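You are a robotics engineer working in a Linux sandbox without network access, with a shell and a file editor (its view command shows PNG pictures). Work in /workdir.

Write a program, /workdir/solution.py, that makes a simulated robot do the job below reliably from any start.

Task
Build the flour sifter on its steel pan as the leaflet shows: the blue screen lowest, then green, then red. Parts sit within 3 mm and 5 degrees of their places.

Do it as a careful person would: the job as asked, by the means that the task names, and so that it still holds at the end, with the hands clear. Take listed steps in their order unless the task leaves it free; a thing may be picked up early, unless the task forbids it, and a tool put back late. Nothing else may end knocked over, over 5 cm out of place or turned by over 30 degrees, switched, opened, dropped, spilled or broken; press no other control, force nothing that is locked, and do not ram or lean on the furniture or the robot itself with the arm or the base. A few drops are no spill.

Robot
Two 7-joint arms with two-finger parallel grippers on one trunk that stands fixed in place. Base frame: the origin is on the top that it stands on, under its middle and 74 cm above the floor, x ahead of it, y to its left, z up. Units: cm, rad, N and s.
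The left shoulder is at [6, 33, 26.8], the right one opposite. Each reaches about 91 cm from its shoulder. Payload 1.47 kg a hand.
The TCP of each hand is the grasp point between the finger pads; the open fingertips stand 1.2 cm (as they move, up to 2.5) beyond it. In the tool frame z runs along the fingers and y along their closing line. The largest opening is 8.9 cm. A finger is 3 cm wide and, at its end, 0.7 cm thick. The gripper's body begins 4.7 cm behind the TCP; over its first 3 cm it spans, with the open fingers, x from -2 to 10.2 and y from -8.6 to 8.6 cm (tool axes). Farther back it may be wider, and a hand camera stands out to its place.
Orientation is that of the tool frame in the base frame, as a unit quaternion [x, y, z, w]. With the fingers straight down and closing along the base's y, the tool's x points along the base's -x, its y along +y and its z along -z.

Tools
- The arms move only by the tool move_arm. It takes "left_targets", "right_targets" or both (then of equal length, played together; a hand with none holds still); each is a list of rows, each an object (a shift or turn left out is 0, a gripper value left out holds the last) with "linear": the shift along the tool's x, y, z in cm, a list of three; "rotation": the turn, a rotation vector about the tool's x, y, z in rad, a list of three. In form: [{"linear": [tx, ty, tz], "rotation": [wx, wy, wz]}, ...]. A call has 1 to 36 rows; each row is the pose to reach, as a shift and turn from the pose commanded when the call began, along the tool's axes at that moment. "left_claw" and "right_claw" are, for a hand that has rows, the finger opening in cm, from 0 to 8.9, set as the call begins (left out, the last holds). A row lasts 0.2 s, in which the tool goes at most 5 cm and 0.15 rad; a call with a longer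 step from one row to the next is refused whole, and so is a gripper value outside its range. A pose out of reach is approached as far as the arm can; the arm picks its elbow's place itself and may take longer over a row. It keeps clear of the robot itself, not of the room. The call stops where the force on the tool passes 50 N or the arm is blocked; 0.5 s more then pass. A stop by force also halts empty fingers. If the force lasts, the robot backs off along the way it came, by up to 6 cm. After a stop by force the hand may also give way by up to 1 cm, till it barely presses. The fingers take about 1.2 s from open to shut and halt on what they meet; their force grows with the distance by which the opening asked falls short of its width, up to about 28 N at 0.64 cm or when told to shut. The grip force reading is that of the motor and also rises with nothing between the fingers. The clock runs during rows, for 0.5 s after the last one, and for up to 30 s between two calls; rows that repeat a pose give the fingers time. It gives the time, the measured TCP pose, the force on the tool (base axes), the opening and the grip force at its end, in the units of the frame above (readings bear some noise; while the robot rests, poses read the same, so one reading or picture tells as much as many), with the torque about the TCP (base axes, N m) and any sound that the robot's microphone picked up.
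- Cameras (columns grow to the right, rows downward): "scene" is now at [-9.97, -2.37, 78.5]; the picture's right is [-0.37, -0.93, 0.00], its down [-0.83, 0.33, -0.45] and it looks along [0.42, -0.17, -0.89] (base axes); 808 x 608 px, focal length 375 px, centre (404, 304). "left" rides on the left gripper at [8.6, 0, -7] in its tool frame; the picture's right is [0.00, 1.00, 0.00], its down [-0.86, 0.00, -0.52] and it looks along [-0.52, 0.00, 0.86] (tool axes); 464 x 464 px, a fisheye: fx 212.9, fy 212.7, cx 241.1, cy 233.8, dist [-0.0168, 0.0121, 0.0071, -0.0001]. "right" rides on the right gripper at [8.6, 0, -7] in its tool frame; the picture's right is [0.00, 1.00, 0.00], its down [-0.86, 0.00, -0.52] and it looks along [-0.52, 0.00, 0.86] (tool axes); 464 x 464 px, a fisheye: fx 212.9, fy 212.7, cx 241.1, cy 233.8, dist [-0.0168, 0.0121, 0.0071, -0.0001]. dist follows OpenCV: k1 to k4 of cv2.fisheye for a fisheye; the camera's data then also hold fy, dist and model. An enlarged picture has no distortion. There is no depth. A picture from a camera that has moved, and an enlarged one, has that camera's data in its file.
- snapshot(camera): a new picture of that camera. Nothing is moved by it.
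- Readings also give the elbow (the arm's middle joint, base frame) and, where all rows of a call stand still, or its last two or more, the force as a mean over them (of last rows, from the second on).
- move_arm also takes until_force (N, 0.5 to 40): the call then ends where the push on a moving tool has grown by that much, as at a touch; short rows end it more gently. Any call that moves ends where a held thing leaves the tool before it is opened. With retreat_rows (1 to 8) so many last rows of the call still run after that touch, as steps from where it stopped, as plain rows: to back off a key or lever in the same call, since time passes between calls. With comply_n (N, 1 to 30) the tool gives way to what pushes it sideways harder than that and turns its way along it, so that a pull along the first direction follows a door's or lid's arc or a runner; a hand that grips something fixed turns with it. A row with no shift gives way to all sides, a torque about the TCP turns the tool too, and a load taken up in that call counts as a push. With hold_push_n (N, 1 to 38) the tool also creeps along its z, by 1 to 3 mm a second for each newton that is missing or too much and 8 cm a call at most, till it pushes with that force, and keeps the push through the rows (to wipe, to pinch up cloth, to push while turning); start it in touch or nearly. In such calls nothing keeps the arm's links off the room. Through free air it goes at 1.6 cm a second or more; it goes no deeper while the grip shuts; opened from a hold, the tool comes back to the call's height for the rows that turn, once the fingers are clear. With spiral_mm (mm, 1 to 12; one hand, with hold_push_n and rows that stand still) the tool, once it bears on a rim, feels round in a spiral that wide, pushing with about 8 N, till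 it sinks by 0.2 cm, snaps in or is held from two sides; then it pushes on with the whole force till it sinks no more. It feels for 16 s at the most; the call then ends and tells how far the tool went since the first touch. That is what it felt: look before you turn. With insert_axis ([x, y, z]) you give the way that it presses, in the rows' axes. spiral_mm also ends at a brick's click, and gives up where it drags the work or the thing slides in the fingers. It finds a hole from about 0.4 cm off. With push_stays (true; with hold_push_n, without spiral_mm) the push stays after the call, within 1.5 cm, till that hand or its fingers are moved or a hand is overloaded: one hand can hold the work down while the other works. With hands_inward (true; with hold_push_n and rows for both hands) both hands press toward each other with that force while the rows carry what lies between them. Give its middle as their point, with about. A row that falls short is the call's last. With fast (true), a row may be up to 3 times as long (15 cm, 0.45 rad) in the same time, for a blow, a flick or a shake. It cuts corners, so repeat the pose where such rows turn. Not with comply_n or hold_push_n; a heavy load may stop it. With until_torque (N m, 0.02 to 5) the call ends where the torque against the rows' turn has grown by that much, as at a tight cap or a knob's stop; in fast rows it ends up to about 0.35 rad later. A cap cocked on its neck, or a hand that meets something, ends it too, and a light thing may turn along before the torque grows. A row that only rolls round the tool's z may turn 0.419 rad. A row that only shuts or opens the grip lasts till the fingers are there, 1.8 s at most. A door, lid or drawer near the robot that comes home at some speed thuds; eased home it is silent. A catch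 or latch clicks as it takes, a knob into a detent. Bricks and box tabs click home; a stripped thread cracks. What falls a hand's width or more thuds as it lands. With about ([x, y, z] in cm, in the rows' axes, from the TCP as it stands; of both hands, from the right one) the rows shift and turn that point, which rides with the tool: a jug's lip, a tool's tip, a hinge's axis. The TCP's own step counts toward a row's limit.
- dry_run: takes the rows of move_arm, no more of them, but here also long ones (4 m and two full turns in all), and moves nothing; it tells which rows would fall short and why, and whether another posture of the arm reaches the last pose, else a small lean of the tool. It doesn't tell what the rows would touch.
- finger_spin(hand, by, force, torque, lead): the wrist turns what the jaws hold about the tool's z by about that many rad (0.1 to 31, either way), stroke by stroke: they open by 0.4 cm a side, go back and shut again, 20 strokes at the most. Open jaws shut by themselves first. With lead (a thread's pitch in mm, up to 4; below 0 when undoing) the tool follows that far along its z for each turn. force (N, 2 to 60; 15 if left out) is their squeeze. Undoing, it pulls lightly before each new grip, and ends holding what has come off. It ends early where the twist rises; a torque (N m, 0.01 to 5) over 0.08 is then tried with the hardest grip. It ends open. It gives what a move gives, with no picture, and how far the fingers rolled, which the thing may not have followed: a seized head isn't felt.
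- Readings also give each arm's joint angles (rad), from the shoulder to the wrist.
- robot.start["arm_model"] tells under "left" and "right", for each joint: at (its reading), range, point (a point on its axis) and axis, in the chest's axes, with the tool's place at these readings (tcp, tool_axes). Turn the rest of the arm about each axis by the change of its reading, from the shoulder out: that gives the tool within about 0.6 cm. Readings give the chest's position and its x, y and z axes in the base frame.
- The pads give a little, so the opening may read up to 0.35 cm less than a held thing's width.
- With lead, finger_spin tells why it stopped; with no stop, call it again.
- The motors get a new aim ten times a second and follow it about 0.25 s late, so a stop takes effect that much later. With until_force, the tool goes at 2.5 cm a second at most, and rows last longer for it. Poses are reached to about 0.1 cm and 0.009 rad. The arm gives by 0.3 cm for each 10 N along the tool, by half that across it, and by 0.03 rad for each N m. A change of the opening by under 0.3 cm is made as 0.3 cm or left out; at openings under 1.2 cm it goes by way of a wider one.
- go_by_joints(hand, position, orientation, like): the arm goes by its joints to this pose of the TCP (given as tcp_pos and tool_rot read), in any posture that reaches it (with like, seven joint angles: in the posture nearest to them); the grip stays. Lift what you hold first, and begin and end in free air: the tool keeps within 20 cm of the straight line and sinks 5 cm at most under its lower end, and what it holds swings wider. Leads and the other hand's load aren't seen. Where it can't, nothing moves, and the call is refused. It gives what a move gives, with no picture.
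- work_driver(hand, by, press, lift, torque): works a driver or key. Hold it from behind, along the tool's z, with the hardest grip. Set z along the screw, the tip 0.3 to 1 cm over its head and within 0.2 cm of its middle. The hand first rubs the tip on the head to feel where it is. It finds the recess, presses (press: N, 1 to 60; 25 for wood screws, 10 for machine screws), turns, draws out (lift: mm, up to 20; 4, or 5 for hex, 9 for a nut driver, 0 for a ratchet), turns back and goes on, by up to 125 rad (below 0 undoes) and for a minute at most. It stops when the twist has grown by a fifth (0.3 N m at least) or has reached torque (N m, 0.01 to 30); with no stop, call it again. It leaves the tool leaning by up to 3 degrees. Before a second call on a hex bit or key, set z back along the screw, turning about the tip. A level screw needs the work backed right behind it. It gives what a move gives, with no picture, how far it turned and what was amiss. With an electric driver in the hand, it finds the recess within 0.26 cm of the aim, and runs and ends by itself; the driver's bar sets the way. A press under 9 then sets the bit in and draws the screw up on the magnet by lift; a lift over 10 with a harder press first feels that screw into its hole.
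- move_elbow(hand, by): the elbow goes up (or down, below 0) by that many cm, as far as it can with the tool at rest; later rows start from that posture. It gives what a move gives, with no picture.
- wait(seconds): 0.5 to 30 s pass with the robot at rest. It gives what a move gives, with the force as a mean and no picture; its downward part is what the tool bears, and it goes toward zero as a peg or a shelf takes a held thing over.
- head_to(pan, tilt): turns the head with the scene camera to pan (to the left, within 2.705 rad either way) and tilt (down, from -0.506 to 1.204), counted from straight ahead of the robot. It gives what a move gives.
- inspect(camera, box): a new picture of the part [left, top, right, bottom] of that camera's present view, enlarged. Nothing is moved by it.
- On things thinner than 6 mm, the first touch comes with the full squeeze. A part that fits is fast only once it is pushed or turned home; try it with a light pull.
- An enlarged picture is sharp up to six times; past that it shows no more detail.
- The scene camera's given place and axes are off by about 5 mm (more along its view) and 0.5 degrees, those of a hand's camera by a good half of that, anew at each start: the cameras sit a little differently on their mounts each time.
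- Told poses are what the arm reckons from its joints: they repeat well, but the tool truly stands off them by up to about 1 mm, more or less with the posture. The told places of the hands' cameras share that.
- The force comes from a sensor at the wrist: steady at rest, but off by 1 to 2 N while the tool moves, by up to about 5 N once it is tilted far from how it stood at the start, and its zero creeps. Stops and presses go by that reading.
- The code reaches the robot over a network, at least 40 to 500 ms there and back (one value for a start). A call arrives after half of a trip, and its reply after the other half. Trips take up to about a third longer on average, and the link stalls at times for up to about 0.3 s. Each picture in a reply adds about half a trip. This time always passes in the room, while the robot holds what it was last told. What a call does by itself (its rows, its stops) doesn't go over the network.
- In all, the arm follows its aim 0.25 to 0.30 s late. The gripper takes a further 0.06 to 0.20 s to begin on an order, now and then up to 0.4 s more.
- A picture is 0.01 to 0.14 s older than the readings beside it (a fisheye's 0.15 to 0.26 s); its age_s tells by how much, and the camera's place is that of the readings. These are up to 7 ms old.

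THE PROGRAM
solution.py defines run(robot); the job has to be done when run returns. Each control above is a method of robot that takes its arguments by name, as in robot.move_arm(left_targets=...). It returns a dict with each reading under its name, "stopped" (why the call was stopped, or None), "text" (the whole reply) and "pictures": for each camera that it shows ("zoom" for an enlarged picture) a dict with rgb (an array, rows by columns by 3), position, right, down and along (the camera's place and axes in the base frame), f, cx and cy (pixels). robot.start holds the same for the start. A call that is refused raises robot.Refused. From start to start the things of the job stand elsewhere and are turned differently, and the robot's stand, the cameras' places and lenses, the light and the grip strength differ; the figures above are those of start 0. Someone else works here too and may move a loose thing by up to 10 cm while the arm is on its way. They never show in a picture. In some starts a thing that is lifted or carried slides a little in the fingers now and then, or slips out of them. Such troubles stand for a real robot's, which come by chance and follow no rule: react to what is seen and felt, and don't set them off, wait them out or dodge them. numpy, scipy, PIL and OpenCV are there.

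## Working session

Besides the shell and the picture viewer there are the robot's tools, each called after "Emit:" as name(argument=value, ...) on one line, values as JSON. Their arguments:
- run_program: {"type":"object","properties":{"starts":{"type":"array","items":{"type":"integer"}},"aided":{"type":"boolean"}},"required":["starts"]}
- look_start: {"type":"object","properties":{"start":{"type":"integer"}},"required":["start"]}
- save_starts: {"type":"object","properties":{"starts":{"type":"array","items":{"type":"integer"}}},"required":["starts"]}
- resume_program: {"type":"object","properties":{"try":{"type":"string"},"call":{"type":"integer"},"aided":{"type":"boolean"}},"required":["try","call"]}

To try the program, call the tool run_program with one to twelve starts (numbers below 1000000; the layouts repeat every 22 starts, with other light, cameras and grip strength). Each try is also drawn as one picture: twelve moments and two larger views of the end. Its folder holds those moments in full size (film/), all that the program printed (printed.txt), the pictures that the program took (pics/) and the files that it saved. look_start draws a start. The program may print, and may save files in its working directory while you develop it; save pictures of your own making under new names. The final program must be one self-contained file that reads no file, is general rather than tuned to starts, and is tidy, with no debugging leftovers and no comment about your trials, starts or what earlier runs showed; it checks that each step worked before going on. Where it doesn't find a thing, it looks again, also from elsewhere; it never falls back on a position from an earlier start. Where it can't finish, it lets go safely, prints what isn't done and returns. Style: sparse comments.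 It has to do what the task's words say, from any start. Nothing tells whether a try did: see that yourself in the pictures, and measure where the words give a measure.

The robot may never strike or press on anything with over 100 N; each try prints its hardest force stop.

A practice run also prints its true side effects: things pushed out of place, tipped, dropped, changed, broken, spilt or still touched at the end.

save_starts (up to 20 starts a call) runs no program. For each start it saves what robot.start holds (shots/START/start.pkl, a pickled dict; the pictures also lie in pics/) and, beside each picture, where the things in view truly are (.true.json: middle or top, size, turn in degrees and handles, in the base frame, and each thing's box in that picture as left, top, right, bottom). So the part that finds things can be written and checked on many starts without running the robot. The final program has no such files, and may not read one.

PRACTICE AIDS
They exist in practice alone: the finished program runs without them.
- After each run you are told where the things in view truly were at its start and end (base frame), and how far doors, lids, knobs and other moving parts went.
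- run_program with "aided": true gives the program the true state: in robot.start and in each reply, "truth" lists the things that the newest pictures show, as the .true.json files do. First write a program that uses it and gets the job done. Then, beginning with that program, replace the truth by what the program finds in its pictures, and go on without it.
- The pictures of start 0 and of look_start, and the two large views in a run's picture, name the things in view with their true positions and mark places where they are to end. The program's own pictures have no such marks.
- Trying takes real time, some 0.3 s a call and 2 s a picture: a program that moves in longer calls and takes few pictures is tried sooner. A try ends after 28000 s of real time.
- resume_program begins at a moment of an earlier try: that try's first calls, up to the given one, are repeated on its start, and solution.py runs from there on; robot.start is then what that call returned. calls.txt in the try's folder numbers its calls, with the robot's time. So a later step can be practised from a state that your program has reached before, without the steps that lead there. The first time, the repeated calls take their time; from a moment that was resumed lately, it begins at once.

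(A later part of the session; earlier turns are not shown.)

```bash
cd /workdir; sed -n '/== frame try 0/,+12p' runs/008_start3/log.txt | cut -c1-260 | head -14; grep -B4 -A1 'seat \[[^]]* 0\.\(52\|49\|28\)\]' runs/008_*/log.txt | cut -c1-220 | head -24; grep -B3 'LOST' runs/008_start{6,15}/log.txt | cut -c1-200; grep -h 'LOST' runs/008_*/log.txt | rev | cut -c1-60 | rev
```

```text
== frame try 0 left at [32.7  2.4  0. ] q [35.35  5.56  4.7  -0.7   0.  ] off 4.12 clear 5.3 place [ 47.85 -15.34   7.6   -0.7    0.  ]
  shut 0.0 22.0 [35.33  5.55  4.75]
  LOST lift 0.0 21.7 [('pan', array([ 45.2, -18.5,   0. ]), 0), ('frame', array([25.8, 14.3,  0. ]), 0), ('blue', array([19.2,  2.5,  0. ]), 0), ('sweeper', array([35.89, 22.6 ,  0.  ]), 0), ('frame', array([28.3, -0.3,  0. ]), 0), ('green', array([59.1, 27.9,
[('pan', array([ 45.2, -18.5,   0. ]), 0), ('frame', array([25.8, 14.3,  0. ]), 0), ('blue', array([19.2,  2.5,  0. ]), 0), ('sweeper', array([35.89, 22.6 ,  0.  ]), 0), ('frame', array([28.3, -0.3,  0. ]), 0), ('green', array([59.1, 27.9,  0. ]), 0), ('sweepe
== frame try 1 left at [28.3 -0.3  0. ] q [30.95  2.86  4.7  -0.7   0.  ] off 4.12 clear 4.6 place [ 47.85 -15.34   7.6   -0.7    0.  ]
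  shut 0.53 26.8 [30.91  2.85  4.69]
  lift [0.11 4.17 4.73] tilt 0 o 0.53 
  held [0.06 4.11 4.67] tilt 0 o 0.53 
  seat [-0.01 -0.04  0.01] [-0.3  0.7  0.4] 0.53
  stack [('pan', array([ 45.2, -18.5,   0. ]), 0), ('frame', array([ 45.2, -18.5,   2.9]), 0)]
== blue try 0 left at [19.2  2.5  0. ] q [19.2   2.5   3.3  -1.05  0.  ] off 0.0 clear 3.0 place [ 45.2  -18.5    7.2   -1.05   0.  ]
  shut 1.22 28.1 [19.2   2.5   3.29]
  lift [-0.01 -0.02  3.29] tilt 0 o 1.22 
== frame try 0 left at [25.8 14.3  0. ] q [28.45 17.46  4.7  -0.7   0.  ] off 4.12 clear 2.5 place [ 47.75 -15.44  10.9   -0.7    0.  ]
runs/008_start15/log.txt-== frame try 0 left at [38.9 25.4  0. ] q [37.49 21.53  4.7  -0.35  0.  ] off -4.12 clear 3.6 place [32.69 -6.97  7.6  -0.35  0.  ]
runs/008_start15/log.txt-  shut 0.58 24.1 [37.54 21.57  4.66]
runs/008_start15/log.txt-  lift [ 0.1  -4.09  4.75] tilt 0 o 0.58 
runs/008_start15/log.txt-  held [ 0.02 -4.19  4.68] tilt 0 o 0.58 
runs/008_start15/log.txt:  seat [0.04 0.07 0.52] [0.2 0.2 0.5] 0.51
runs/008_start15/log.txt-  stack [('pan', array([34.1, -3.1,  0. ]), 0), ('frame', array([34.1, -3.1,  2.9]), 0)]
--
runs/008_start15/log.txt-== frame try 0 left at [ 17.8 -12.    0. ] q [ 13.74 -12.72   4.7   -1.4    0.  ] off -4.12 clear 5.7 place [30.14 -3.82 14.2  -1.4   0.  ]
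runs/008_start15/log.txt-  shut 0.58 23.8 [ 13.74 -12.67   4.72]
runs/008_start15/log.txt-  lift [-0.08 -4.07  4.78] tilt 0 o 0.58 
runs/008_start15/log.txt-  held [-0.   -4.03  4.7 ] tilt 0 o 0.58 
runs/008_start15/log.txt:  seat [-0.03  0.03  0.49] [-0.6 -0.3  0.8] 0.51
runs/008_start15/log.txt-  stack [('frame', array([34.1, -3.1,  6.2]), 0), ('sweeper', array([34.18, -3.21,  7.6 ]), 0), ('frame', array([34.1, -3. ,  9.5]), 0), ('green', array([34.1, -3.2,  7.2]), 0)]
--
runs/008_start17/log.txt-== green try 0 left at [28.2 15.6  0. ] q [28.2 15.6  3.3 -0.7  0. ] off 0.0 clear 3.3 place [29.6  1.9 10.5 -0.7  0. ]
runs/008_start17/log.txt-  shut 1.15 28.3 [28.23 15.6   3.32]
runs/008_start17/log.txt-  lift [-0.05  0.04  3.29] tilt 0 o 1.15 
runs/008_start17/log.txt-  held [-0.05 -0.05  3.53] tilt 0 o 1.15 SLID
runs/008_start17/log.txt:  seat [0.07 0.02 0.28] [-0.9 -0.4  0.2] 1.15
runs/008_start17/log.txt-  stack [('blue', array([29.5,  1.9,  3.9]), 0), ('frame', array([29.6,  1.9,  6.2]), 0), ('green', array([29.6,  1.9,  7.2]), 0), ('sweeper', array([29.6 ,  1.86,  4.3 ]), 0)]
runs/008_start6/log.txt-  stack [('blue', array([27.5,  3. ,  3.9]), 0), ('frame', array([27.6,  3. ,  2.9]), 0)]
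runs/008_start6/log.txt-== sweeper try 0 left at [48.99 32.5   0.  ] q [48.99 32.5   3.25  0.    0.  ] off 0.0 clear 2.7 place [27.6   3.    7.55  0.    0.  ]
runs/008_start6/log.txt-  shut 0.0 22.5 [48.88 32.58  3.18]
runs/008_start6/log.txt:  LOST lift 0.0 22.2 [('pan', array([27.6,  3. ,  0. ]), 0), ('frame', array([10. , 10.3,  0. ]), 0), ('blue', array([27.5,  3. ,  3.9]), 0), ('sweeper', array([46.08, 27.11,  
--
runs/008_start15/log.txt-  stack [('frame', array([34.1, -3.1,  6.2]), 0), ('blue', array([34.1, -3.1,  3.9]), 0), ('frame', array([34.1, -3.1,  2.9]), 0), ('sweeper', array([34.14, -3.09,  4.3 ]), 0)
runs/008_start15/log.txt-== green try 0 left at [37.6 10.6  0. ] q [37.6 10.6  3.3 -0.7  0. ] off 0.0 clear 3.3 place [34.1 -3.1 10.5 -0.7  0. ]
runs/008_start15/log.txt-  shut 0.0 20.2 [37.57 10.59  3.35]
runs/008_start15/log.txt:  LOST lift 0.0 21.1 [('pan', array([34.1, -3.1,  0. ]), 0), ('frame', array([34.1, -3.1,  6.2]), 0), ('blue', array([34.1, -3.1,  3.9]), 0), ('sweeper', array([20.39, 25.5 , bash: rev: command not found
bash: rev: command not found
```

View /workdir/runs/008_start2/film.png

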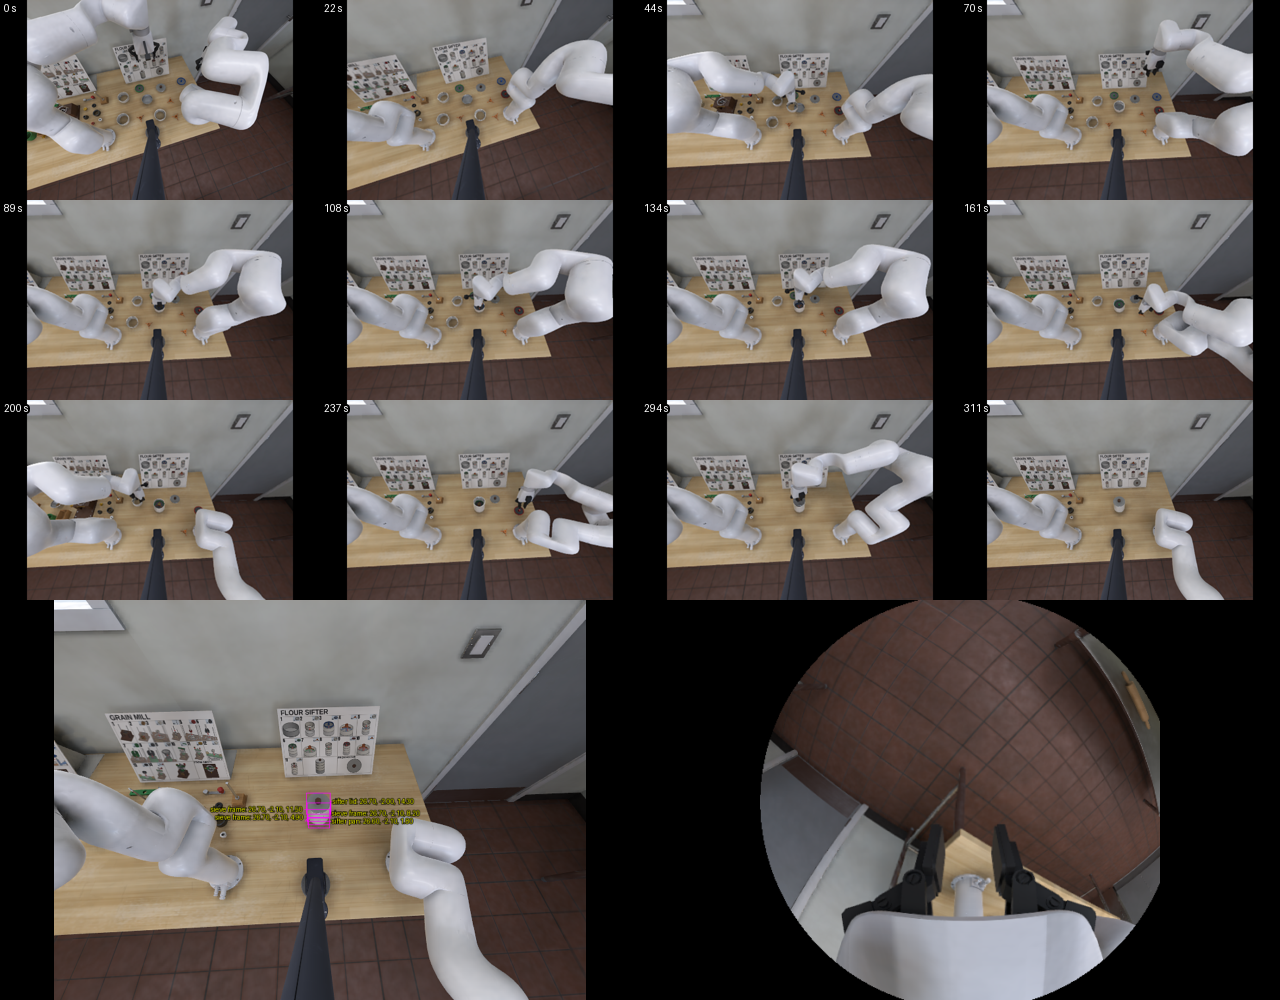

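Emit:
run_program(starts=[26,27,29,30,31,34,35,36,38,40,41,42], aided=true)

```text
start 26: the program ran to its end; ended at 276 s after 201 calls; force stops 0; side effects: none; picture: runs/009_start26/film.png
truly, at the start (base frame, cm): sifter pan middle [14.2, 5.9, 1.8], turned -72.0 degrees; sieve frame middle [15.4, 21.5, 2.0], turned 49.0 degrees; fine screen middle [29.0, -6.1, 1.1], turned -105.0 degrees; sweeper middle [42.4, 19.2, 0.8], turned 164.0 degrees; sieve frame middle [11.8, -10.7, 2.0], turned -165.0 degrees; medium screen middle [30.9, 18.7, 1.1], turned 57.0 degrees; sweeper middle [41.3, -15.5, 0.8], turned -169.0 degrees; sieve frame middle [29.7, 33.1, 2.0], turned -102.0 degrees; coarse screen middle [26.7, -17.7, 1.1], turned -82.0 degrees; sweeper middle [35.2, 4.8, 0.8], turned 135.0 degrees; sifter lid middle [43.5, -5.0, 1.5], turned -90.0 degrees; flour sifter leaflet middle [58.4, 2.0, 13.3], turned -90.0 degrees; spindle middle [36.5, 42.8, 8.1], turned -90.0 degrees; spindle holder middle [36.5, 42.8, 1.5], turned -90.0 degrees; light switch rocker middle [68.4, -50.0, 45.3], turned to 7.0 degrees (shut -7.0, open 7.0)
truly, at the end (base frame, cm): sifter pan middle [14.2, 5.9, 1.8], turned -72.0 degrees; sieve frame middle [14.2, 5.7, 11.5], turned 50.0 degrees; sieve frame middle [14.2, 5.9, 4.9], turned -164.0 degrees; sieve frame middle [14.2, 5.8, 8.2], turned -43.0 degrees; sifter lid middle [14.2, 5.7, 14.3], turned -90.0 degrees
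truly, parts that move: light switch rocker turns from -7 (shut) to 7 (open) degrees: 7 at the start, 7 to 7 on the way, 7 at the end

start 27: the program ran to its end; ended at 295 s after 200 calls; force stops 0; side effects: none; picture: runs/009_start27/film.png
truly, at the start (base frame, cm): sifter pan middle [36.5, -4.9, 1.8], turned -94.0 degrees; sieve frame middle [21.3, 3.1, 2.0], turned 151.0 degrees; fine screen middle [28.9, -19.3, 1.1], turned -74.0 degrees; sweeper middle [33.6, 5.6, 0.8], turned 148.0 degrees; sieve frame middle [15.4, -11.9, 2.0], turned -57.0 degrees; medium screen middle [52.4, 28.9, 1.1], turned 120.0 degrees; sweeper middle [49.5, -30.4, 0.8], turned -156.0 degrees; sieve frame middle [31.3, 17.5, 2.0], turned 105.0 degrees; coarse screen middle [34.0, -32.1, 1.1], turned -64.0 degrees; sweeper middle [42.2, 9.5, 0.8], turned 90.0 degrees; sifter lid middle [48.5, -10.0, 1.5], turned -90.0 degrees; flour sifter leaflet middle [64.0, -1.8, 13.3], turned -89.0 degrees
truly, at the end (base frame, cm): sifter pan middle [36.5, -4.9, 1.8], turned -94.0 degrees; sieve frame middle [36.6, -4.9, 4.9], turned 123.0 degrees; sweeper middle [36.1, -4.6, 11.7], turned 149.0 degrees; sieve frame middle [36.7, -4.9, 8.2], turned -56.0 degrees; sieve frame middle [36.7, -4.9, 11.5], turned 106.0 degrees; sifter lid middle [36.6, -4.8, 14.3], turned -92.0 degrees

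start 29: the program ran to its end; ended at 273 s after 203 calls; force stops 0; side effects: none; picture: runs/009_start29/film.png
truly, at the start (base frame, cm): sifter pan middle [35.1, 2.3, 1.8], turned -83.0 degrees; sieve frame middle [21.3, 12.5, 2.0], turned -64.0 degrees; fine screen middle [35.5, -9.9, 1.1], turned -94.0 degrees; sweeper middle [11.4, 15.3, 0.8], turned -179.0 degrees; sieve frame middle [13.8, -3.8, 2.0], turned 171.0 degrees; medium screen middle [35.7, 15.7, 1.1], turned -62.0 degrees; sweeper middle [41.0, -20.0, 0.8], turned 139.0 degrees; sieve frame middle [49.6, 32.4, 2.0], turned -175.0 degrees; coarse screen middle [29.1, -27.5, 1.1], turned -14.0 degrees; sweeper middle [46.0, 18.6, 0.8], turned -87.0 degrees; sifter lid middle [48.5, -5.0, 1.5], turned -90.0 degrees; flour sifter leaflet middle [64.2, 1.1, 13.3], turned -90.0 degrees; light switch rocker middle [73.4, -50.0, 45.3], turned to 7.0 degrees (shut -7.0, open 7.0)
truly, at the end (base frame, cm): sifter pan middle [35.1, 2.3, 1.8], turned -83.0 degrees; sieve frame middle [35.0, 2.2, 8.2], turned -62.0 degrees; sieve frame middle [35.1, 2.3, 4.9], turned 173.0 degrees; sieve frame middle [35.1, 2.2, 11.5], turned -174.0 degrees; coarse screen middle [35.1, 2.1, 11.6], turned -14.0 degrees; sifter lid middle [35.2, 2.1, 14.3], turned -90.0 degrees
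truly, parts that move: light switch rocker turns from -7 (shut) to 7 (open) degrees: 7 at the start, 7 to 7 on the way, 7 at the end

start 30: the program ran to its end; ended at 239 s after 197 calls; force stops 0; side effects: none; picture: runs/009_start30/film.png
truly, at the start (base frame, cm): sifter pan middle [31.1, 1.7, 1.8], turned -178.0 degrees; sieve frame middle [12.2, 10.2, 2.0], turned -108.0 degrees; fine screen middle [32.0, -10.4, 1.1], turned -99.0 degrees; sweeper middle [49.6, 31.3, 0.8], turned 11.0 degrees; sieve frame middle [13.5, -4.0, 2.0], turned -118.0 degrees; medium screen middle [27.7, 15.5, 1.1], turned -82.0 degrees; sweeper middle [32.4, -24.9, 0.8], turned 172.0 degrees; sieve frame middle [19.9, 27.8, 2.0], turned -177.0 degrees; coarse screen middle [10.8, -17.9, 1.1], turned -94.0 degrees; sweeper middle [39.9, 14.2, 0.8], turned 166.0 degrees; sifter lid middle [43.5, -5.0, 1.5], turned -90.0 degrees; flour sifter leaflet middle [58.4, 2.0, 13.3], turned -90.0 degrees; light switch rocker middle [68.4, -50.0, 45.3], turned to 7.0 degrees (shut -7.0, open 7.0); spindle middle [36.5, 42.8, 8.1], turned -90.0 degrees; spindle holder middle [36.5, 42.8, 1.5], turned -90.0 degrees
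truly, at the end (base frame, cm): sifter pan middle [31.1, 1.7, 1.8], turned -178.0 degrees; sieve frame middle [31.3, 1.6, 8.2], turned -107.0 degrees; sieve frame middle [31.2, 1.6, 4.9], turned -117.0 degrees; sieve frame middle [31.2, 1.6, 11.5], turned -177.0 degrees; sifter lid middle [31.3, 1.5, 14.3], turned -87.0 degrees
truly, parts that move: light switch rocker turns from -7 (shut) to 7 (open) degrees: 7 at the start, 7 to 7 on the way, 7 at the end

start 31: the program ran to its end; ended at 265 s after 200 calls; force stops 0; side effects: none; picture: runs/009_start31/film.png
truly, at the start (base frame, cm): sifter pan middle [35.2, -4.0, 1.8], turned -88.0 degrees; sieve frame middle [21.3, 0.8, 2.0], turned -154.0 degrees; fine screen middle [47.4, -26.3, 1.1], turned -180.0 degrees; sweeper middle [46.0, 26.1, 0.8], turned -96.0 degrees; sieve frame middle [20.7, -11.5, 2.0], turned 85.0 degrees; medium screen middle [35.1, 13.9, 1.1], turned -98.0 degrees; sweeper middle [32.5, -14.5, 0.8], turned -58.0 degrees; sieve frame middle [23.2, 26.5, 2.0], turned 97.0 degrees; coarse screen middle [27.7, -35.8, 1.1], turned -70.0 degrees; sweeper middle [47.2, 11.0, 0.8], turned -140.0 degrees; sifter lid middle [46.6, -5.9, 1.5], turned 177.0 degrees; flour sifter leaflet middle [63.4, -3.0, 13.3], turned -90.0 degrees; light switch rocker middle [73.4, -55.0, 45.3], turned to 7.0 degrees (shut -7.0, open 7.0)
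truly, at the end (base frame, cm): sifter pan middle [35.2, -4.0, 1.8], turned -88.0 degrees; sieve frame middle [35.3, -4.0, 4.9], turned 177.0 degrees; sieve frame middle [35.3, -4.1, 8.2], turned 89.0 degrees; sieve frame middle [35.3, -4.0, 11.5], turned 98.0 degrees; sifter lid middle [35.2, -4.0, 14.3], turned 177.0 degrees
truly, parts that move: light switch rocker turns from -7 (shut) to 7 (open) degrees: 7 at the start, 7 to 7 on the way, 7 at the end

start 34: the program ran to its end; ended at 344 s after 203 calls; force stops 0; side effects: none; picture: runs/009_start34/film.png
truly, at the start (base frame, cm): sifter pan middle [32.4, 0.1, 1.8], turned 3.0 degrees; sieve frame middle [17.5, 12.2, 2.0], turned 135.0 degrees; fine screen middle [31.5, -18.0, 1.1], turned -77.0 degrees; sweeper middle [47.8, 12.0, 0.8], turned -110.0 degrees; sieve frame middle [10.5, -16.6, 2.0], turned 79.0 degrees; medium screen middle [37.2, 18.9, 1.1], turned 161.0 degrees; sweeper middle [46.3, -21.1, 0.8], turned 131.0 degrees; sieve frame middle [24.1, 29.5, 2.0], turned 141.0 degrees; coarse screen middle [32.8, -37.9, 1.1], turned 91.0 degrees; sweeper middle [16.3, -2.1, 0.8], turned 35.0 degrees; sifter lid middle [46.7, -4.0, 1.5], turned -98.0 degrees; flour sifter leaflet middle [63.4, -3.0, 13.3], turned -90.0 degrees
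truly, at the end (base frame, cm): sifter pan middle [32.4, 0.1, 1.8], turned 3.0 degrees; sieve frame middle [32.5, 0.2, 4.9], turned 135.0 degrees; sieve frame middle [32.5, 0.3, 8.2], turned 77.0 degrees; sieve frame middle [32.5, 0.3, 11.5], turned 140.0 degrees; sifter lid middle [32.5, 0.3, 14.3], turned -97.0 degrees

start 35: the program ran to its end; ended at 321 s after 213 calls; force stops 0; side effects: none; picture: runs/009_start35/film.png
truly, at the start (base frame, cm): sifter pan middle [26.7, -1.6, 1.8], turned 94.0 degrees; sieve frame middle [25.9, 10.9, 2.0], turned 52.0 degrees; fine screen middle [54.8, -34.1, 1.1], turned 62.0 degrees; sweeper middle [43.4, 29.1, 0.8], turned 36.0 degrees; sieve frame middle [12.0, -5.5, 2.0], turned -108.0 degrees; medium screen middle [40.0, 9.2, 1.1], turned -58.0 degrees; sweeper middle [20.2, -26.9, 0.8], turned 47.0 degrees; sieve frame middle [11.3, 10.9, 2.0], turned -87.0 degrees; coarse screen middle [41.9, -33.7, 1.1], turned -14.0 degrees; sweeper middle [30.0, 25.5, 0.8], turned 143.0 degrees; sifter lid middle [39.2, -19.8, 1.5], turned -100.0 degrees; flour sifter leaflet middle [63.4, -3.0, 13.3], turned -90.0 degrees
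truly, at the end (base frame, cm): sifter pan middle [26.7, -1.6, 1.8], turned 94.0 degrees; sieve frame middle [26.8, -1.7, 8.2], turned 52.0 degrees; sieve frame middle [26.8, -1.6, 4.9], turned -109.0 degrees; sieve frame middle [26.8, -1.7, 11.5], turned -86.0 degrees; sweeper middle [26.1, -1.3, 8.4], turned 144.0 degrees; sifter lid middle [26.8, -1.7, 14.3], turned -99.0 degrees

start 36: the program ran to its end; ended at 281 s after 199 calls; force stops 0; side effects: none; picture: runs/009_start36/film.png
truly, at the start (base frame, cm): sifter pan middle [29.4, 2.4, 1.8], turned 178.0 degrees; sieve frame middle [15.3, 13.1, 2.0], turned -152.0 degrees; fine screen middle [30.1, -12.9, 1.1], turned -106.0 degrees; sweeper middle [42.4, 20.6, 0.8], turned 34.0 degrees; sieve frame middle [15.5, -3.5, 2.0], turned -172.0 degrees; medium screen middle [27.9, 14.7, 1.1], turned -96.0 degrees; sweeper middle [45.6, -27.8, 0.8], turned 67.0 degrees; sieve frame middle [21.1, 30.2, 2.0], turned -152.0 degrees; coarse screen middle [12.9, -16.5, 1.1], turned -61.0 degrees; sweeper middle [39.8, 11.1, 0.8], turned -62.0 degrees; sifter lid middle [43.5, -5.0, 1.5], turned -90.0 degrees; flour sifter leaflet middle [58.4, 2.0, 13.3], turned -90.0 degrees; spindle middle [36.5, 42.8, 8.1], turned -90.0 degrees; spindle holder middle [36.5, 42.8, 1.5], turned -90.0 degrees
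truly, at the end (base frame, cm): sifter pan middle [29.4, 2.4, 1.8], turned 179.0 degrees; sieve frame middle [29.6, 2.3, 8.2], turned -151.0 degrees; sieve frame middle [29.5, 2.4, 4.9], turned -170.0 degrees; sieve frame middle [29.6, 2.3, 11.5], turned -153.0 degrees; coarse screen middle [29.6, 2.3, 11.6], turned -61.0 degrees; sifter lid middle [29.6, 2.3, 14.3], turned -90.0 degrees
truly, parts that move: light switch rocker turns from -7 (shut) to 7 (open) degrees: 7 at the start, 7 to 7 on the way, 7 at the end

start 38: the program ran to its end; ended at 262 s after 202 calls; force stops 0; side effects: none; picture: runs/009_start38/film.png
truly, at the start (base frame, cm): sifter pan middle [35.0, -13.0, 1.8], turned -90.0 degrees; sieve frame middle [19.3, -0.7, 2.0], turned -81.0 degrees; fine screen middle [22.6, -16.1, 1.1], turned 19.0 degrees; sweeper middle [53.6, 14.6, 0.8], turned 80.0 degrees; sieve frame middle [40.3, -43.8, 2.0], turned -136.0 degrees; medium screen middle [45.5, -9.4, 1.1], turned -10.0 degrees; sweeper middle [37.0, -24.4, 0.8], turned 160.0 degrees; sieve frame middle [24.0, 14.4, 2.0], turned 81.0 degrees; coarse screen middle [24.0, -33.9, 1.1], turned 15.0 degrees; sweeper middle [47.6, 2.1, 0.8], turned -72.0 degrees; sifter lid middle [48.2, -20.6, 1.5], turned -91.0 degrees; flour sifter leaflet middle [63.4, -13.0, 13.3], turned -90.0 degrees; spindle middle [41.5, 27.8, 8.1], turned -90.0 degrees; spindle holder middle [41.5, 27.8, 1.5], turned -90.0 degrees
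truly, at the end (base frame, cm): sifter pan middle [35.0, -13.0, 1.8], turned -90.0 degrees; sieve frame middle [35.0, -13.0, 4.9], turned -83.0 degrees; sweeper middle [35.2, -12.3, 11.7], turned 80.0 degrees; sieve frame middle [34.9, -13.0, 8.2], turned -136.0 degrees; sieve frame middle [35.0, -13.0, 11.5], turned 82.0 degrees; sifter lid middle [34.9, -13.0, 14.3], turned -91.0 degrees

start 40: the program ran to its end; ended at 325 s after 210 calls; force stops 0; side effects: none; picture: runs/009_start40/film.png
truly, at the start (base frame, cm): sifter pan middle [35.2, -17.6, 1.8], turned -63.0 degrees; sieve frame middle [23.0, 1.9, 2.0], turned -121.0 degrees; fine screen middle [42.7, -31.5, 1.1], turned -83.0 degrees; sweeper middle [34.5, 6.1, 0.8], turned -131.0 degrees; sieve frame middle [11.3, -15.0, 2.0], turned -72.0 degrees; medium screen middle [23.2, -13.1, 1.1], turned 7.0 degrees; sweeper middle [42.7, -44.4, 0.8], turned -129.0 degrees; sieve frame middle [46.9, 17.2, 2.0], turned 87.0 degrees; coarse screen middle [26.7, -33.5, 1.1], turned 6.0 degrees; sweeper middle [40.0, -5.1, 0.8], turned 170.0 degrees; sifter lid middle [48.2, -19.4, 1.5], turned -92.0 degrees; flour sifter leaflet middle [64.3, -10.2, 13.3], turned -89.0 degrees; spindle middle [41.5, 27.8, 8.1], turned -90.0 degrees
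truly, at the end (base frame, cm): sifter pan middle [35.2, -17.6, 1.8], turned -63.0 degrees; sieve frame middle [35.3, -17.6, 4.9], turned -136.0 degrees; sweeper middle [34.9, -18.2, 11.7], turned -131.0 degrees; sieve frame middle [35.4, -17.7, 11.5], turned -57.0 degrees; sieve frame middle [35.4, -17.7, 8.2], turned 85.0 degrees; sifter lid middle [35.3, -17.7, 14.3], turned -92.0 degrees

start 41: the program ran to its end; ended at 369 s after 239 calls; force stops 0; side effects: none; picture: runs/009_start41/film.png
truly, at the start (base frame, cm): sifter pan middle [28.7, -0.2, 1.8], turned -93.0 degrees; sieve frame middle [19.2, 18.5, 2.0], turned -3.0 degrees; fine screen middle [28.0, -12.2, 1.1], turned -77.0 degrees; sweeper middle [46.2, 32.2, 0.8], turned -102.0 degrees; sieve frame middle [12.3, 0.0, 2.0], turned -169.0 degrees; medium screen middle [30.5, 11.8, 1.1], turned 179.0 degrees; sweeper middle [15.9, -20.8, 0.8], turned 82.0 degrees; sieve frame middle [25.3, 29.8, 2.0], turned 179.0 degrees; coarse screen middle [35.4, -25.1, 1.1], turned 33.0 degrees; sweeper middle [43.0, 10.7, 0.8], turned -38.0 degrees; sifter lid middle [43.5, -5.0, 1.5], turned -90.0 degrees; flour sifter leaflet middle [58.4, 2.0, 13.3], turned -90.0 degrees; light switch rocker middle [68.4, -50.0, 45.3], turned to 7.0 degrees (shut -7.0, open 7.0); spindle middle [36.5, 42.8, 8.1], turned -90.0 degrees; spindle holder middle [36.5, 42.8, 1.5], turned -90.0 degrees
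truly, at the end (base frame, cm): sifter pan middle [28.7, -0.2, 1.8], turned -93.0 degrees; sieve frame middle [28.8, -0.2, 8.2], turned -2.0 degrees; sieve frame middle [28.8, -0.3, 4.9], turned -168.0 degrees; sieve frame middle [28.7, -0.1, 11.5], turned 178.0 degrees; sifter lid middle [28.7, -0.2, 14.3], turned -83.0 degrees
truly, parts that move: light switch rocker turns from -7 (shut) to 7 (open) degrees: 7 at the start, 7 to 7 on the way, 7 at the end

start 42: the program ran to its end; ended at 283 s after 200 calls; force stops 0; side effects: none; picture: runs/009_start42/film.png
truly, at the start (base frame, cm): sifter pan middle [31.3, 0.7, 1.8], turned 2.0 degrees; sieve frame middle [13.8, 9.7, 2.0], turned 166.0 degrees; fine screen middle [38.5, -10.5, 1.1], turned -90.0 degrees; sweeper middle [55.8, 31.6, 0.8], turned -16.0 degrees; sieve frame middle [27.2, -13.4, 2.0], turned -167.0 degrees; medium screen middle [34.1, 15.2, 1.1], turned -87.0 degrees; sweeper middle [53.1, -30.6, 0.8], turned -151.0 degrees; sieve frame middle [33.0, 27.3, 2.0], turned -165.0 degrees; coarse screen middle [32.1, -28.9, 1.1], turned -102.0 degrees; sweeper middle [41.2, 5.2, 0.8], turned 165.0 degrees; sifter lid middle [48.5, -5.0, 1.5], turned -90.0 degrees; flour sifter leaflet middle [63.4, 2.0, 13.3], turned -90.0 degrees; light switch rocker middle [73.4, -50.0, 45.3], turned to 7.0 degrees (shut -7.0, open 7.0)
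truly, at the end (base frame, cm): sifter pan middle [31.3, 0.7, 1.8], turned 2.0 degrees; sieve frame middle [31.3, 0.5, 4.9], turned 165.0 degrees; sieve frame middle [31.3, 0.5, 8.2], turned -167.0 degrees; sieve frame middle [31.3, 0.5, 11.5], turned -165.0 degrees; sweeper middle [30.4, 0.7, 11.7], turned 166.0 degrees; sifter lid middle [31.2, 0.5, 14.3], turned -90.0 degrees
truly, parts that move: light switch rocker turns from -7 (shut) to 7 (open) degrees: 7 at the start, 7 to 7 on the way, 7 at the end
```

```bash
cd /workdir; for f in runs/009_*/log.txt; do echo "#### $f"; grep -E 'try [1-9]|MOVED|LOST|SLID|WIDTH|BUMP|SHORT|NO PLAN|shut 0.0|seat \[[^]]* (0\.[2-9]|[1-9])[0-9. ]*\]' $f | cut -c1-90; done
```

```text
#### runs/009_start26/log.txt
#### runs/009_start27/log.txt
  held [-0.15 -4.16  4.7 ] tilt 1 o 0.56 SLID
  seat [-0.05  0.03  0.28] [-0.1  0.2  0.7] 2.17
#### runs/009_start29/log.txt
  held [-0.08 -0.05  3.55] tilt 0 o 1.16 SLID
  lift [-0.04 -3.95  4.65] tilt 0 o 0.56 SLID
  held [ 0.03 -3.99  4.61] tilt 0 o 0.56 SLID
SHORT [ 12.94 -74.85  30.41] [ 12.33 -74.82  30.    -1.4    0.  ] joint angles: [-1.155, -
SHORT [12.18 15.37 16.66] [32.25 -2.56 18.75  1.05  0.  ] ached as far as the arm can: row
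#### runs/009_start30/log.txt
  held [0.4  0.14 3.73] tilt 0 o 1.15 SLID
  lift [0.   0.11 4.03] tilt 1 o 2.16 SLID
  held [0.08 0.06 4.66] tilt 1 o 2.16 SLID
#### runs/009_start31/log.txt
  held [-0.   -4.04  4.88] tilt 0 o 0.52 SLID
  lift [0.25 0.17 3.51] tilt 1 o 2.0 SLID
#### runs/009_start34/log.txt
  held [ 0.13 -0.17  3.18] tilt 1 o 2.09 SLID
  held [-0.12 -0.02  4.4 ] tilt 1 o 2.16 SLID
#### runs/009_start35/log.txt
MOVED frame [11.3 10.9  0. ]
== frame try 1 right at [14.7  2.5  0. ] q [12.05  5.66  4.7   0.7   0.  ] off 4.12 clear 
  lift [-0.08  4.01  4.77] tilt 0 o 0.55 SLID
#### runs/009_start36/log.txt
  seat [ 0.03 -0.04  0.42] [-0.1 -0.1 -0.4] 0.57
#### runs/009_start38/log.txt
  seat [ 0.01 -0.01  0.35] [-0.1  0.3 -0.4] 0.56
#### runs/009_start40/log.txt
  seat [ 0.05 -0.02  1.49] [-0.4 -0.4 -0.3] 1.99
SHORT [ 1.91 79.03 30.22] [ 1.33 78.91 30.    1.66  0.  ] ight_joint angles: [-1.36, -0.00
#### runs/009_start41/log.txt
MOVED frame [12.3  0.   0. ]
== frame try 1 left at [12.5 -7.2  0. ] q [16.56 -6.48  4.7  -1.4   0.  ] off 4.12 clear 3
  LOST held 0.0 16.1 [('pan', array([28.7, -0.2,  0. ]), 0), ('frame', array([19.2, 18.5, 
== sweeper try 1 left at [40.83 23.31  0.  ] q [40.83 23.31  3.25 -0.35  0.  ] off 0.0 cle
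SHORT [-18.44  70.82  30.42] [-18.13  71.15  30.     2.13   0.  ] oint angles: [-1.276, -0
  seat [0.   0.04 1.51] [-0.1 -0.3  0.2] 1.99
  LOST held 0.0 13.9 [('pan', array([28.7, -0.2,  0. ]), 0), ('frame', array([28.8, -0.2, 
== lid try 1 right at [41.7 -5.3  0. ] q [41.7  -5.3   3.95  0.7   0.  ] off 0.0 clear 2.9
  seat [ 0.06 -0.04  0.55] [-0.5  0.1  0.4] 2.17
#### runs/009_start42/log.txt
```

```bash
cd /workdir; grep -B4 -A2 'seat \[[^]]* 1\.[45][0-9]\]' runs/009_start4[01]/log.txt | cut -c18-250; grep -B3 -A2 LOST runs/009_start41/log.txt | cut -c1-700;  grep -B5 -A3 'SHORT \[12.18' runs/009_start29/log.txt | cut -c1-420; cat > dev/data.py <<'E'
import pickle, glob, cv2, numpy as np
def load(f):
    p=pickle.load(open(f,'rb'))
    if p['rgb'].ndim<3: p['rgb']=cv2.imdecode(p['rgb'],1)
    p['file']=f
    return p
def files(pat, runs='00[789]'): return sorted(glob.glob(f'/workdir/runs/{runs}_*/d*_{pat}.pkl'))
def sheet(ims, cols, out='/workdir/m.png', size=None, labels=None):
    if size: ims=[cv2.resize(i,(size,int(size*i.shape[0]/i.shape[1])),interpolation=cv2.INTER_AREA) for i in ims]
    h=max(i.shape[0] for i in ims); w=max(i.shape[1] for i in ims)
    W=np.zeros((h*((len(ims)+cols-1)//cols),w*cols,3),np.uint8)
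    for k,i in enumerate(ims):
        i=np.ascontiguousarray(i)
        if labels: cv2.putText(i,labels[k],(2,12),0,.42,(255,255,0),1,cv2.LINE_AA)
        W[k//cols*h:k//cols*h+i.shape[0],k%cols*w:k%cols*w+i.shape[1]]=i
    cv2.imwrite(out,W[...,::-1])
def tag(f): return f.split('start')[-1].replace('.pkl','')
E
python3 - <<'E'
import sys; sys.path.insert(0,'dev')
from data import *
fs=sorted(glob.glob('runs/009_start41/d*.pkl'))
fs=[f for f in fs if 'scene' not in f and 'fish' not in f and 'lift' not in f][:30]
sheet([load(f)['rgb'] for f in fs],6,size=270,labels=[tag(f) for f in fs])
E
```

```text
log.txt-== sweeper try 0 right at [ 43.21 -43.77   0.  ] q [ 43.21 -43.77   3.25  -0.35   0.  ] off 0.0 clear 9.4 place [ 35.3  -17.6    7.55  -0.35   0.  ]
log.txt-  shut 1.99 23.1 [ 43.2  -43.78   3.22]
log.txt-  lift [ 0.06 -0.    3.25] tilt 0 o 1.99 
log.txt-  held [ 0.07 -0.06  3.25] tilt 0 o 1.99 
log.txt:  seat [ 0.05 -0.02  1.49] [-0.4 -0.4 -0.3] 1.99
log.txt-  stack [('frame', array([ 35.3, -17.7,   2.9]), 0), ('blue', array([ 35.3, -17.7,   3.9]), 0), ('sweeper', array([ 35.3 , -17.66,   4.3 ]), 0)]
log.txt-== frame try 0 left at [46.9 17.2  0. ] q [48.31 21.07  4.7  -0.35  0.  ] off 4.12 clear 2.6 place [ 36.81 -13.83  10.9   -0.35   0.  ]

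log.txt-== sweeper try 0 right at [ 15.79 -21.6    0.  ] q [ 16.44 -21.05   3.35   0.7   -0.35] off 0.0 clear 6.5 place [29.46  0.35 14.    0.7  -0.35]
log.txt-  shut 2.03 19.4 [ 16.41 -20.99   3.39]
log.txt-  lift [0.35 0.12 3.48] tilt 0 o 2.03 
log.txt-  held [0.31 0.16 3.47] tilt 0 o 2.03 
log.txt:  seat [0.   0.04 1.51] [-0.1 -0.3  0.2] 1.99
log.txt-  stack [('sweeper', array([28.69, -0.08, 10.9 ]), 0), ('frame', array([28.7, -0.1,  9.5]), 0), ('red', array([28.7, -0.1, 10.5]), 0), ('sweeper', array([28.66, -0.3 ,  7.6 ]), 0)]
log.txt-== lid try 0 right at [43.5 -5.   0. ] q [43.5  -5.    3.95  1.05  0.  ] off 0.0 clear 2.1 place [28.7  -0.2  16.75  1.05  0.  ]
== sweeper try 0 left at [46.37 32.99  0.  ] q [46.37 32.99  3.25  0.    0.  ] off 0.0 clear 4.0 place [28.8  -0.2   7.55  0.    0.  ]
  shut 2.03 19.7 [46.43 32.99  3.29]
  lift [-0.07 -0.11  3.3 ] tilt 1 o 2.03 
  LOST held 0.0 16.1 [('pan', array([28.7, -0.2,  0. ]), 0), ('frame', array([19.2, 18.5,  0. ]), 0), ('blue', array([28.8, -0.2,  3.9]), 0), ('sweeper', array([40.83, 23.31,  0.  ]), 0), ('frame', array([28.8, -0.2,  2.9]), 0), ('green', array([30.5, 11.8,  0. ]), 0), ('sweeper', array([ 15.79, -21.6 ,   0.  ]), 0), ('frame', array([25.3, 29.8,  0. ]), 0), ('red', array([ 35.4, -25.1,   0. ]), 0), ('sweeper', array([42.36, 11.2 ,  0.  ]), 0), ('lid', array([43.5, -5. ,  0. ]), 0)] ['heard: thud', 'stopped in row 7 (left hand): the held thing left the tool; the commanded pose is now the measured one']
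[('pan', array([28.7, -0.2,  0. ]), 0), ('frame', array([19.2, 18.5,  0. ]), 0), ('blue', array([28.8, -0.2,  3.9]), 0), ('sweeper', array([40.83, 23.31,  0.  ]), 0), ('frame', array([28.8, -0.2,  2.9]), 0), ('green', array([30.5, 11.8,  0. ]), 0), ('sweeper', array([ 15.79, -21.6 ,   0.  ]), 0), ('frame', array([25.3, 29.8,  0. ]), 0), ('red', array([ 35.4, -25.1,   0. ]), 0), ('sweeper', array([42.36, 11.2 ,  0.  ]), 0), ('lid', array([43.5, -5. ,  0. ]), 0)]
== sweeper try 1 left at [40.83 23.31  0.  ] q [40.83 23.31  3.25 -0.35  0.  ] off 0.0 clear 2.6 place [28.8  -0.2   7.55 -0.35  0.  ]
--
== lid try 0 right at [43.5 -5.   0. ] q [43.5  -5.    3.95  1.05  0.  ] off 0.0 clear 2.1 place [28.7  -0.2  16.75  1.05  0.  ]
  shut 2.17 20.0 [43.47 -5.    3.93]
  lift [0.12 0.06 3.93] tilt 0 o 2.17 
  LOST held 0.0 13.9 [('pan', array([28.7, -0.2,  0. ]), 0), ('frame', array([28.8, -0.2,  6.2]), 0), ('blue', array([28.8, -0.3,  3.9]), 0), ('sweeper', array([28.74, -0.19,  4.3 ]), 0), ('frame', array([28.8, -0.3,  2.9]), 0), ('green', array([28.7, -0.3,  7.2]), 0), ('sweeper', array([28.69, -0.08, 10.9 ]), 0), ('frame', array([28.7, -0.1,  9.5]), 0), ('red', array([28.7, -0.1, 10.5]), 0), ('sweeper', array([28.66, -0.3 ,  7.6 ]), 0), ('lid', array([41.7, -5.3,  0. ]), 0)] ['stopped in row 4 (right hand): the held thing left the tool; the commanded pose is now the measured one']
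[('pan', array([28.7, -0.2,  0. ]), 0), ('frame', array([28.8, -0.2,  6.2]), 0), ('frame', array([28.8, -0.3,  2.9]), 0), ('sweeper', array([28.69, -0.08, 10.9 ]), 0), ('frame', array([28.7, -0.1,  9.5]), 0), ('red', array([28.7, -0.1, 10.5]), 0), ('lid', array([41.7, -5.3,  0. ]), 0)]
== lid try 1 right at [41.7 -5.3  0. ] q [41.7  -5.3   3.95  0.7   0.  ] off 0.0 clear 2.9 place [28.7  -0.2  16.75  0.7   0.  ]
  stack [('green', array([35. ,  2.1,  7.2]), 0), ('frame', array([35.1,  2.2,  9.5]), 0), ('red', array([35.1,  2.1, 10.5]), 0), ('sweeper', array([34.97,  2.11,  7.6 ]), 0)]
  dry right right hand would fall short: row 3, 4, 5, 6, 7 (row 3: the arm would meet the other arm; short by 2.3 cm and 0.087 rad; another posture of the arm reaches the last pose)
== sweeper try 0 right at [12.21 15.31  0.  ] q [12.21 15.31  3.25  1.05  0.  ] off 0.0 clear 6.0 place [35.    2.2  14.15  1.05  0.  ]
  shut 2.08 27.8 [12.13 15.38  3.18]
  lift [-0.04  0.08  3.18] tilt 1 o 2.08 
SHORT [12.18 15.37 16.66] [32.25 -2.56 18.75  1.05  0.  ] ached as far as the arm can: row 4 (row 4: the arm would meet the other arm; short by 2.1 cm and 0.0 rad)
right joints allow a turn about the tool's z of: [2.094, 0.0]
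chest position: [0.01, -0.01, 26.82]
chest axes: [[1.0, 0.0, 0.0], [0.0, 1.0, 0.0], [0.0, 0.0, 1.0]]
```

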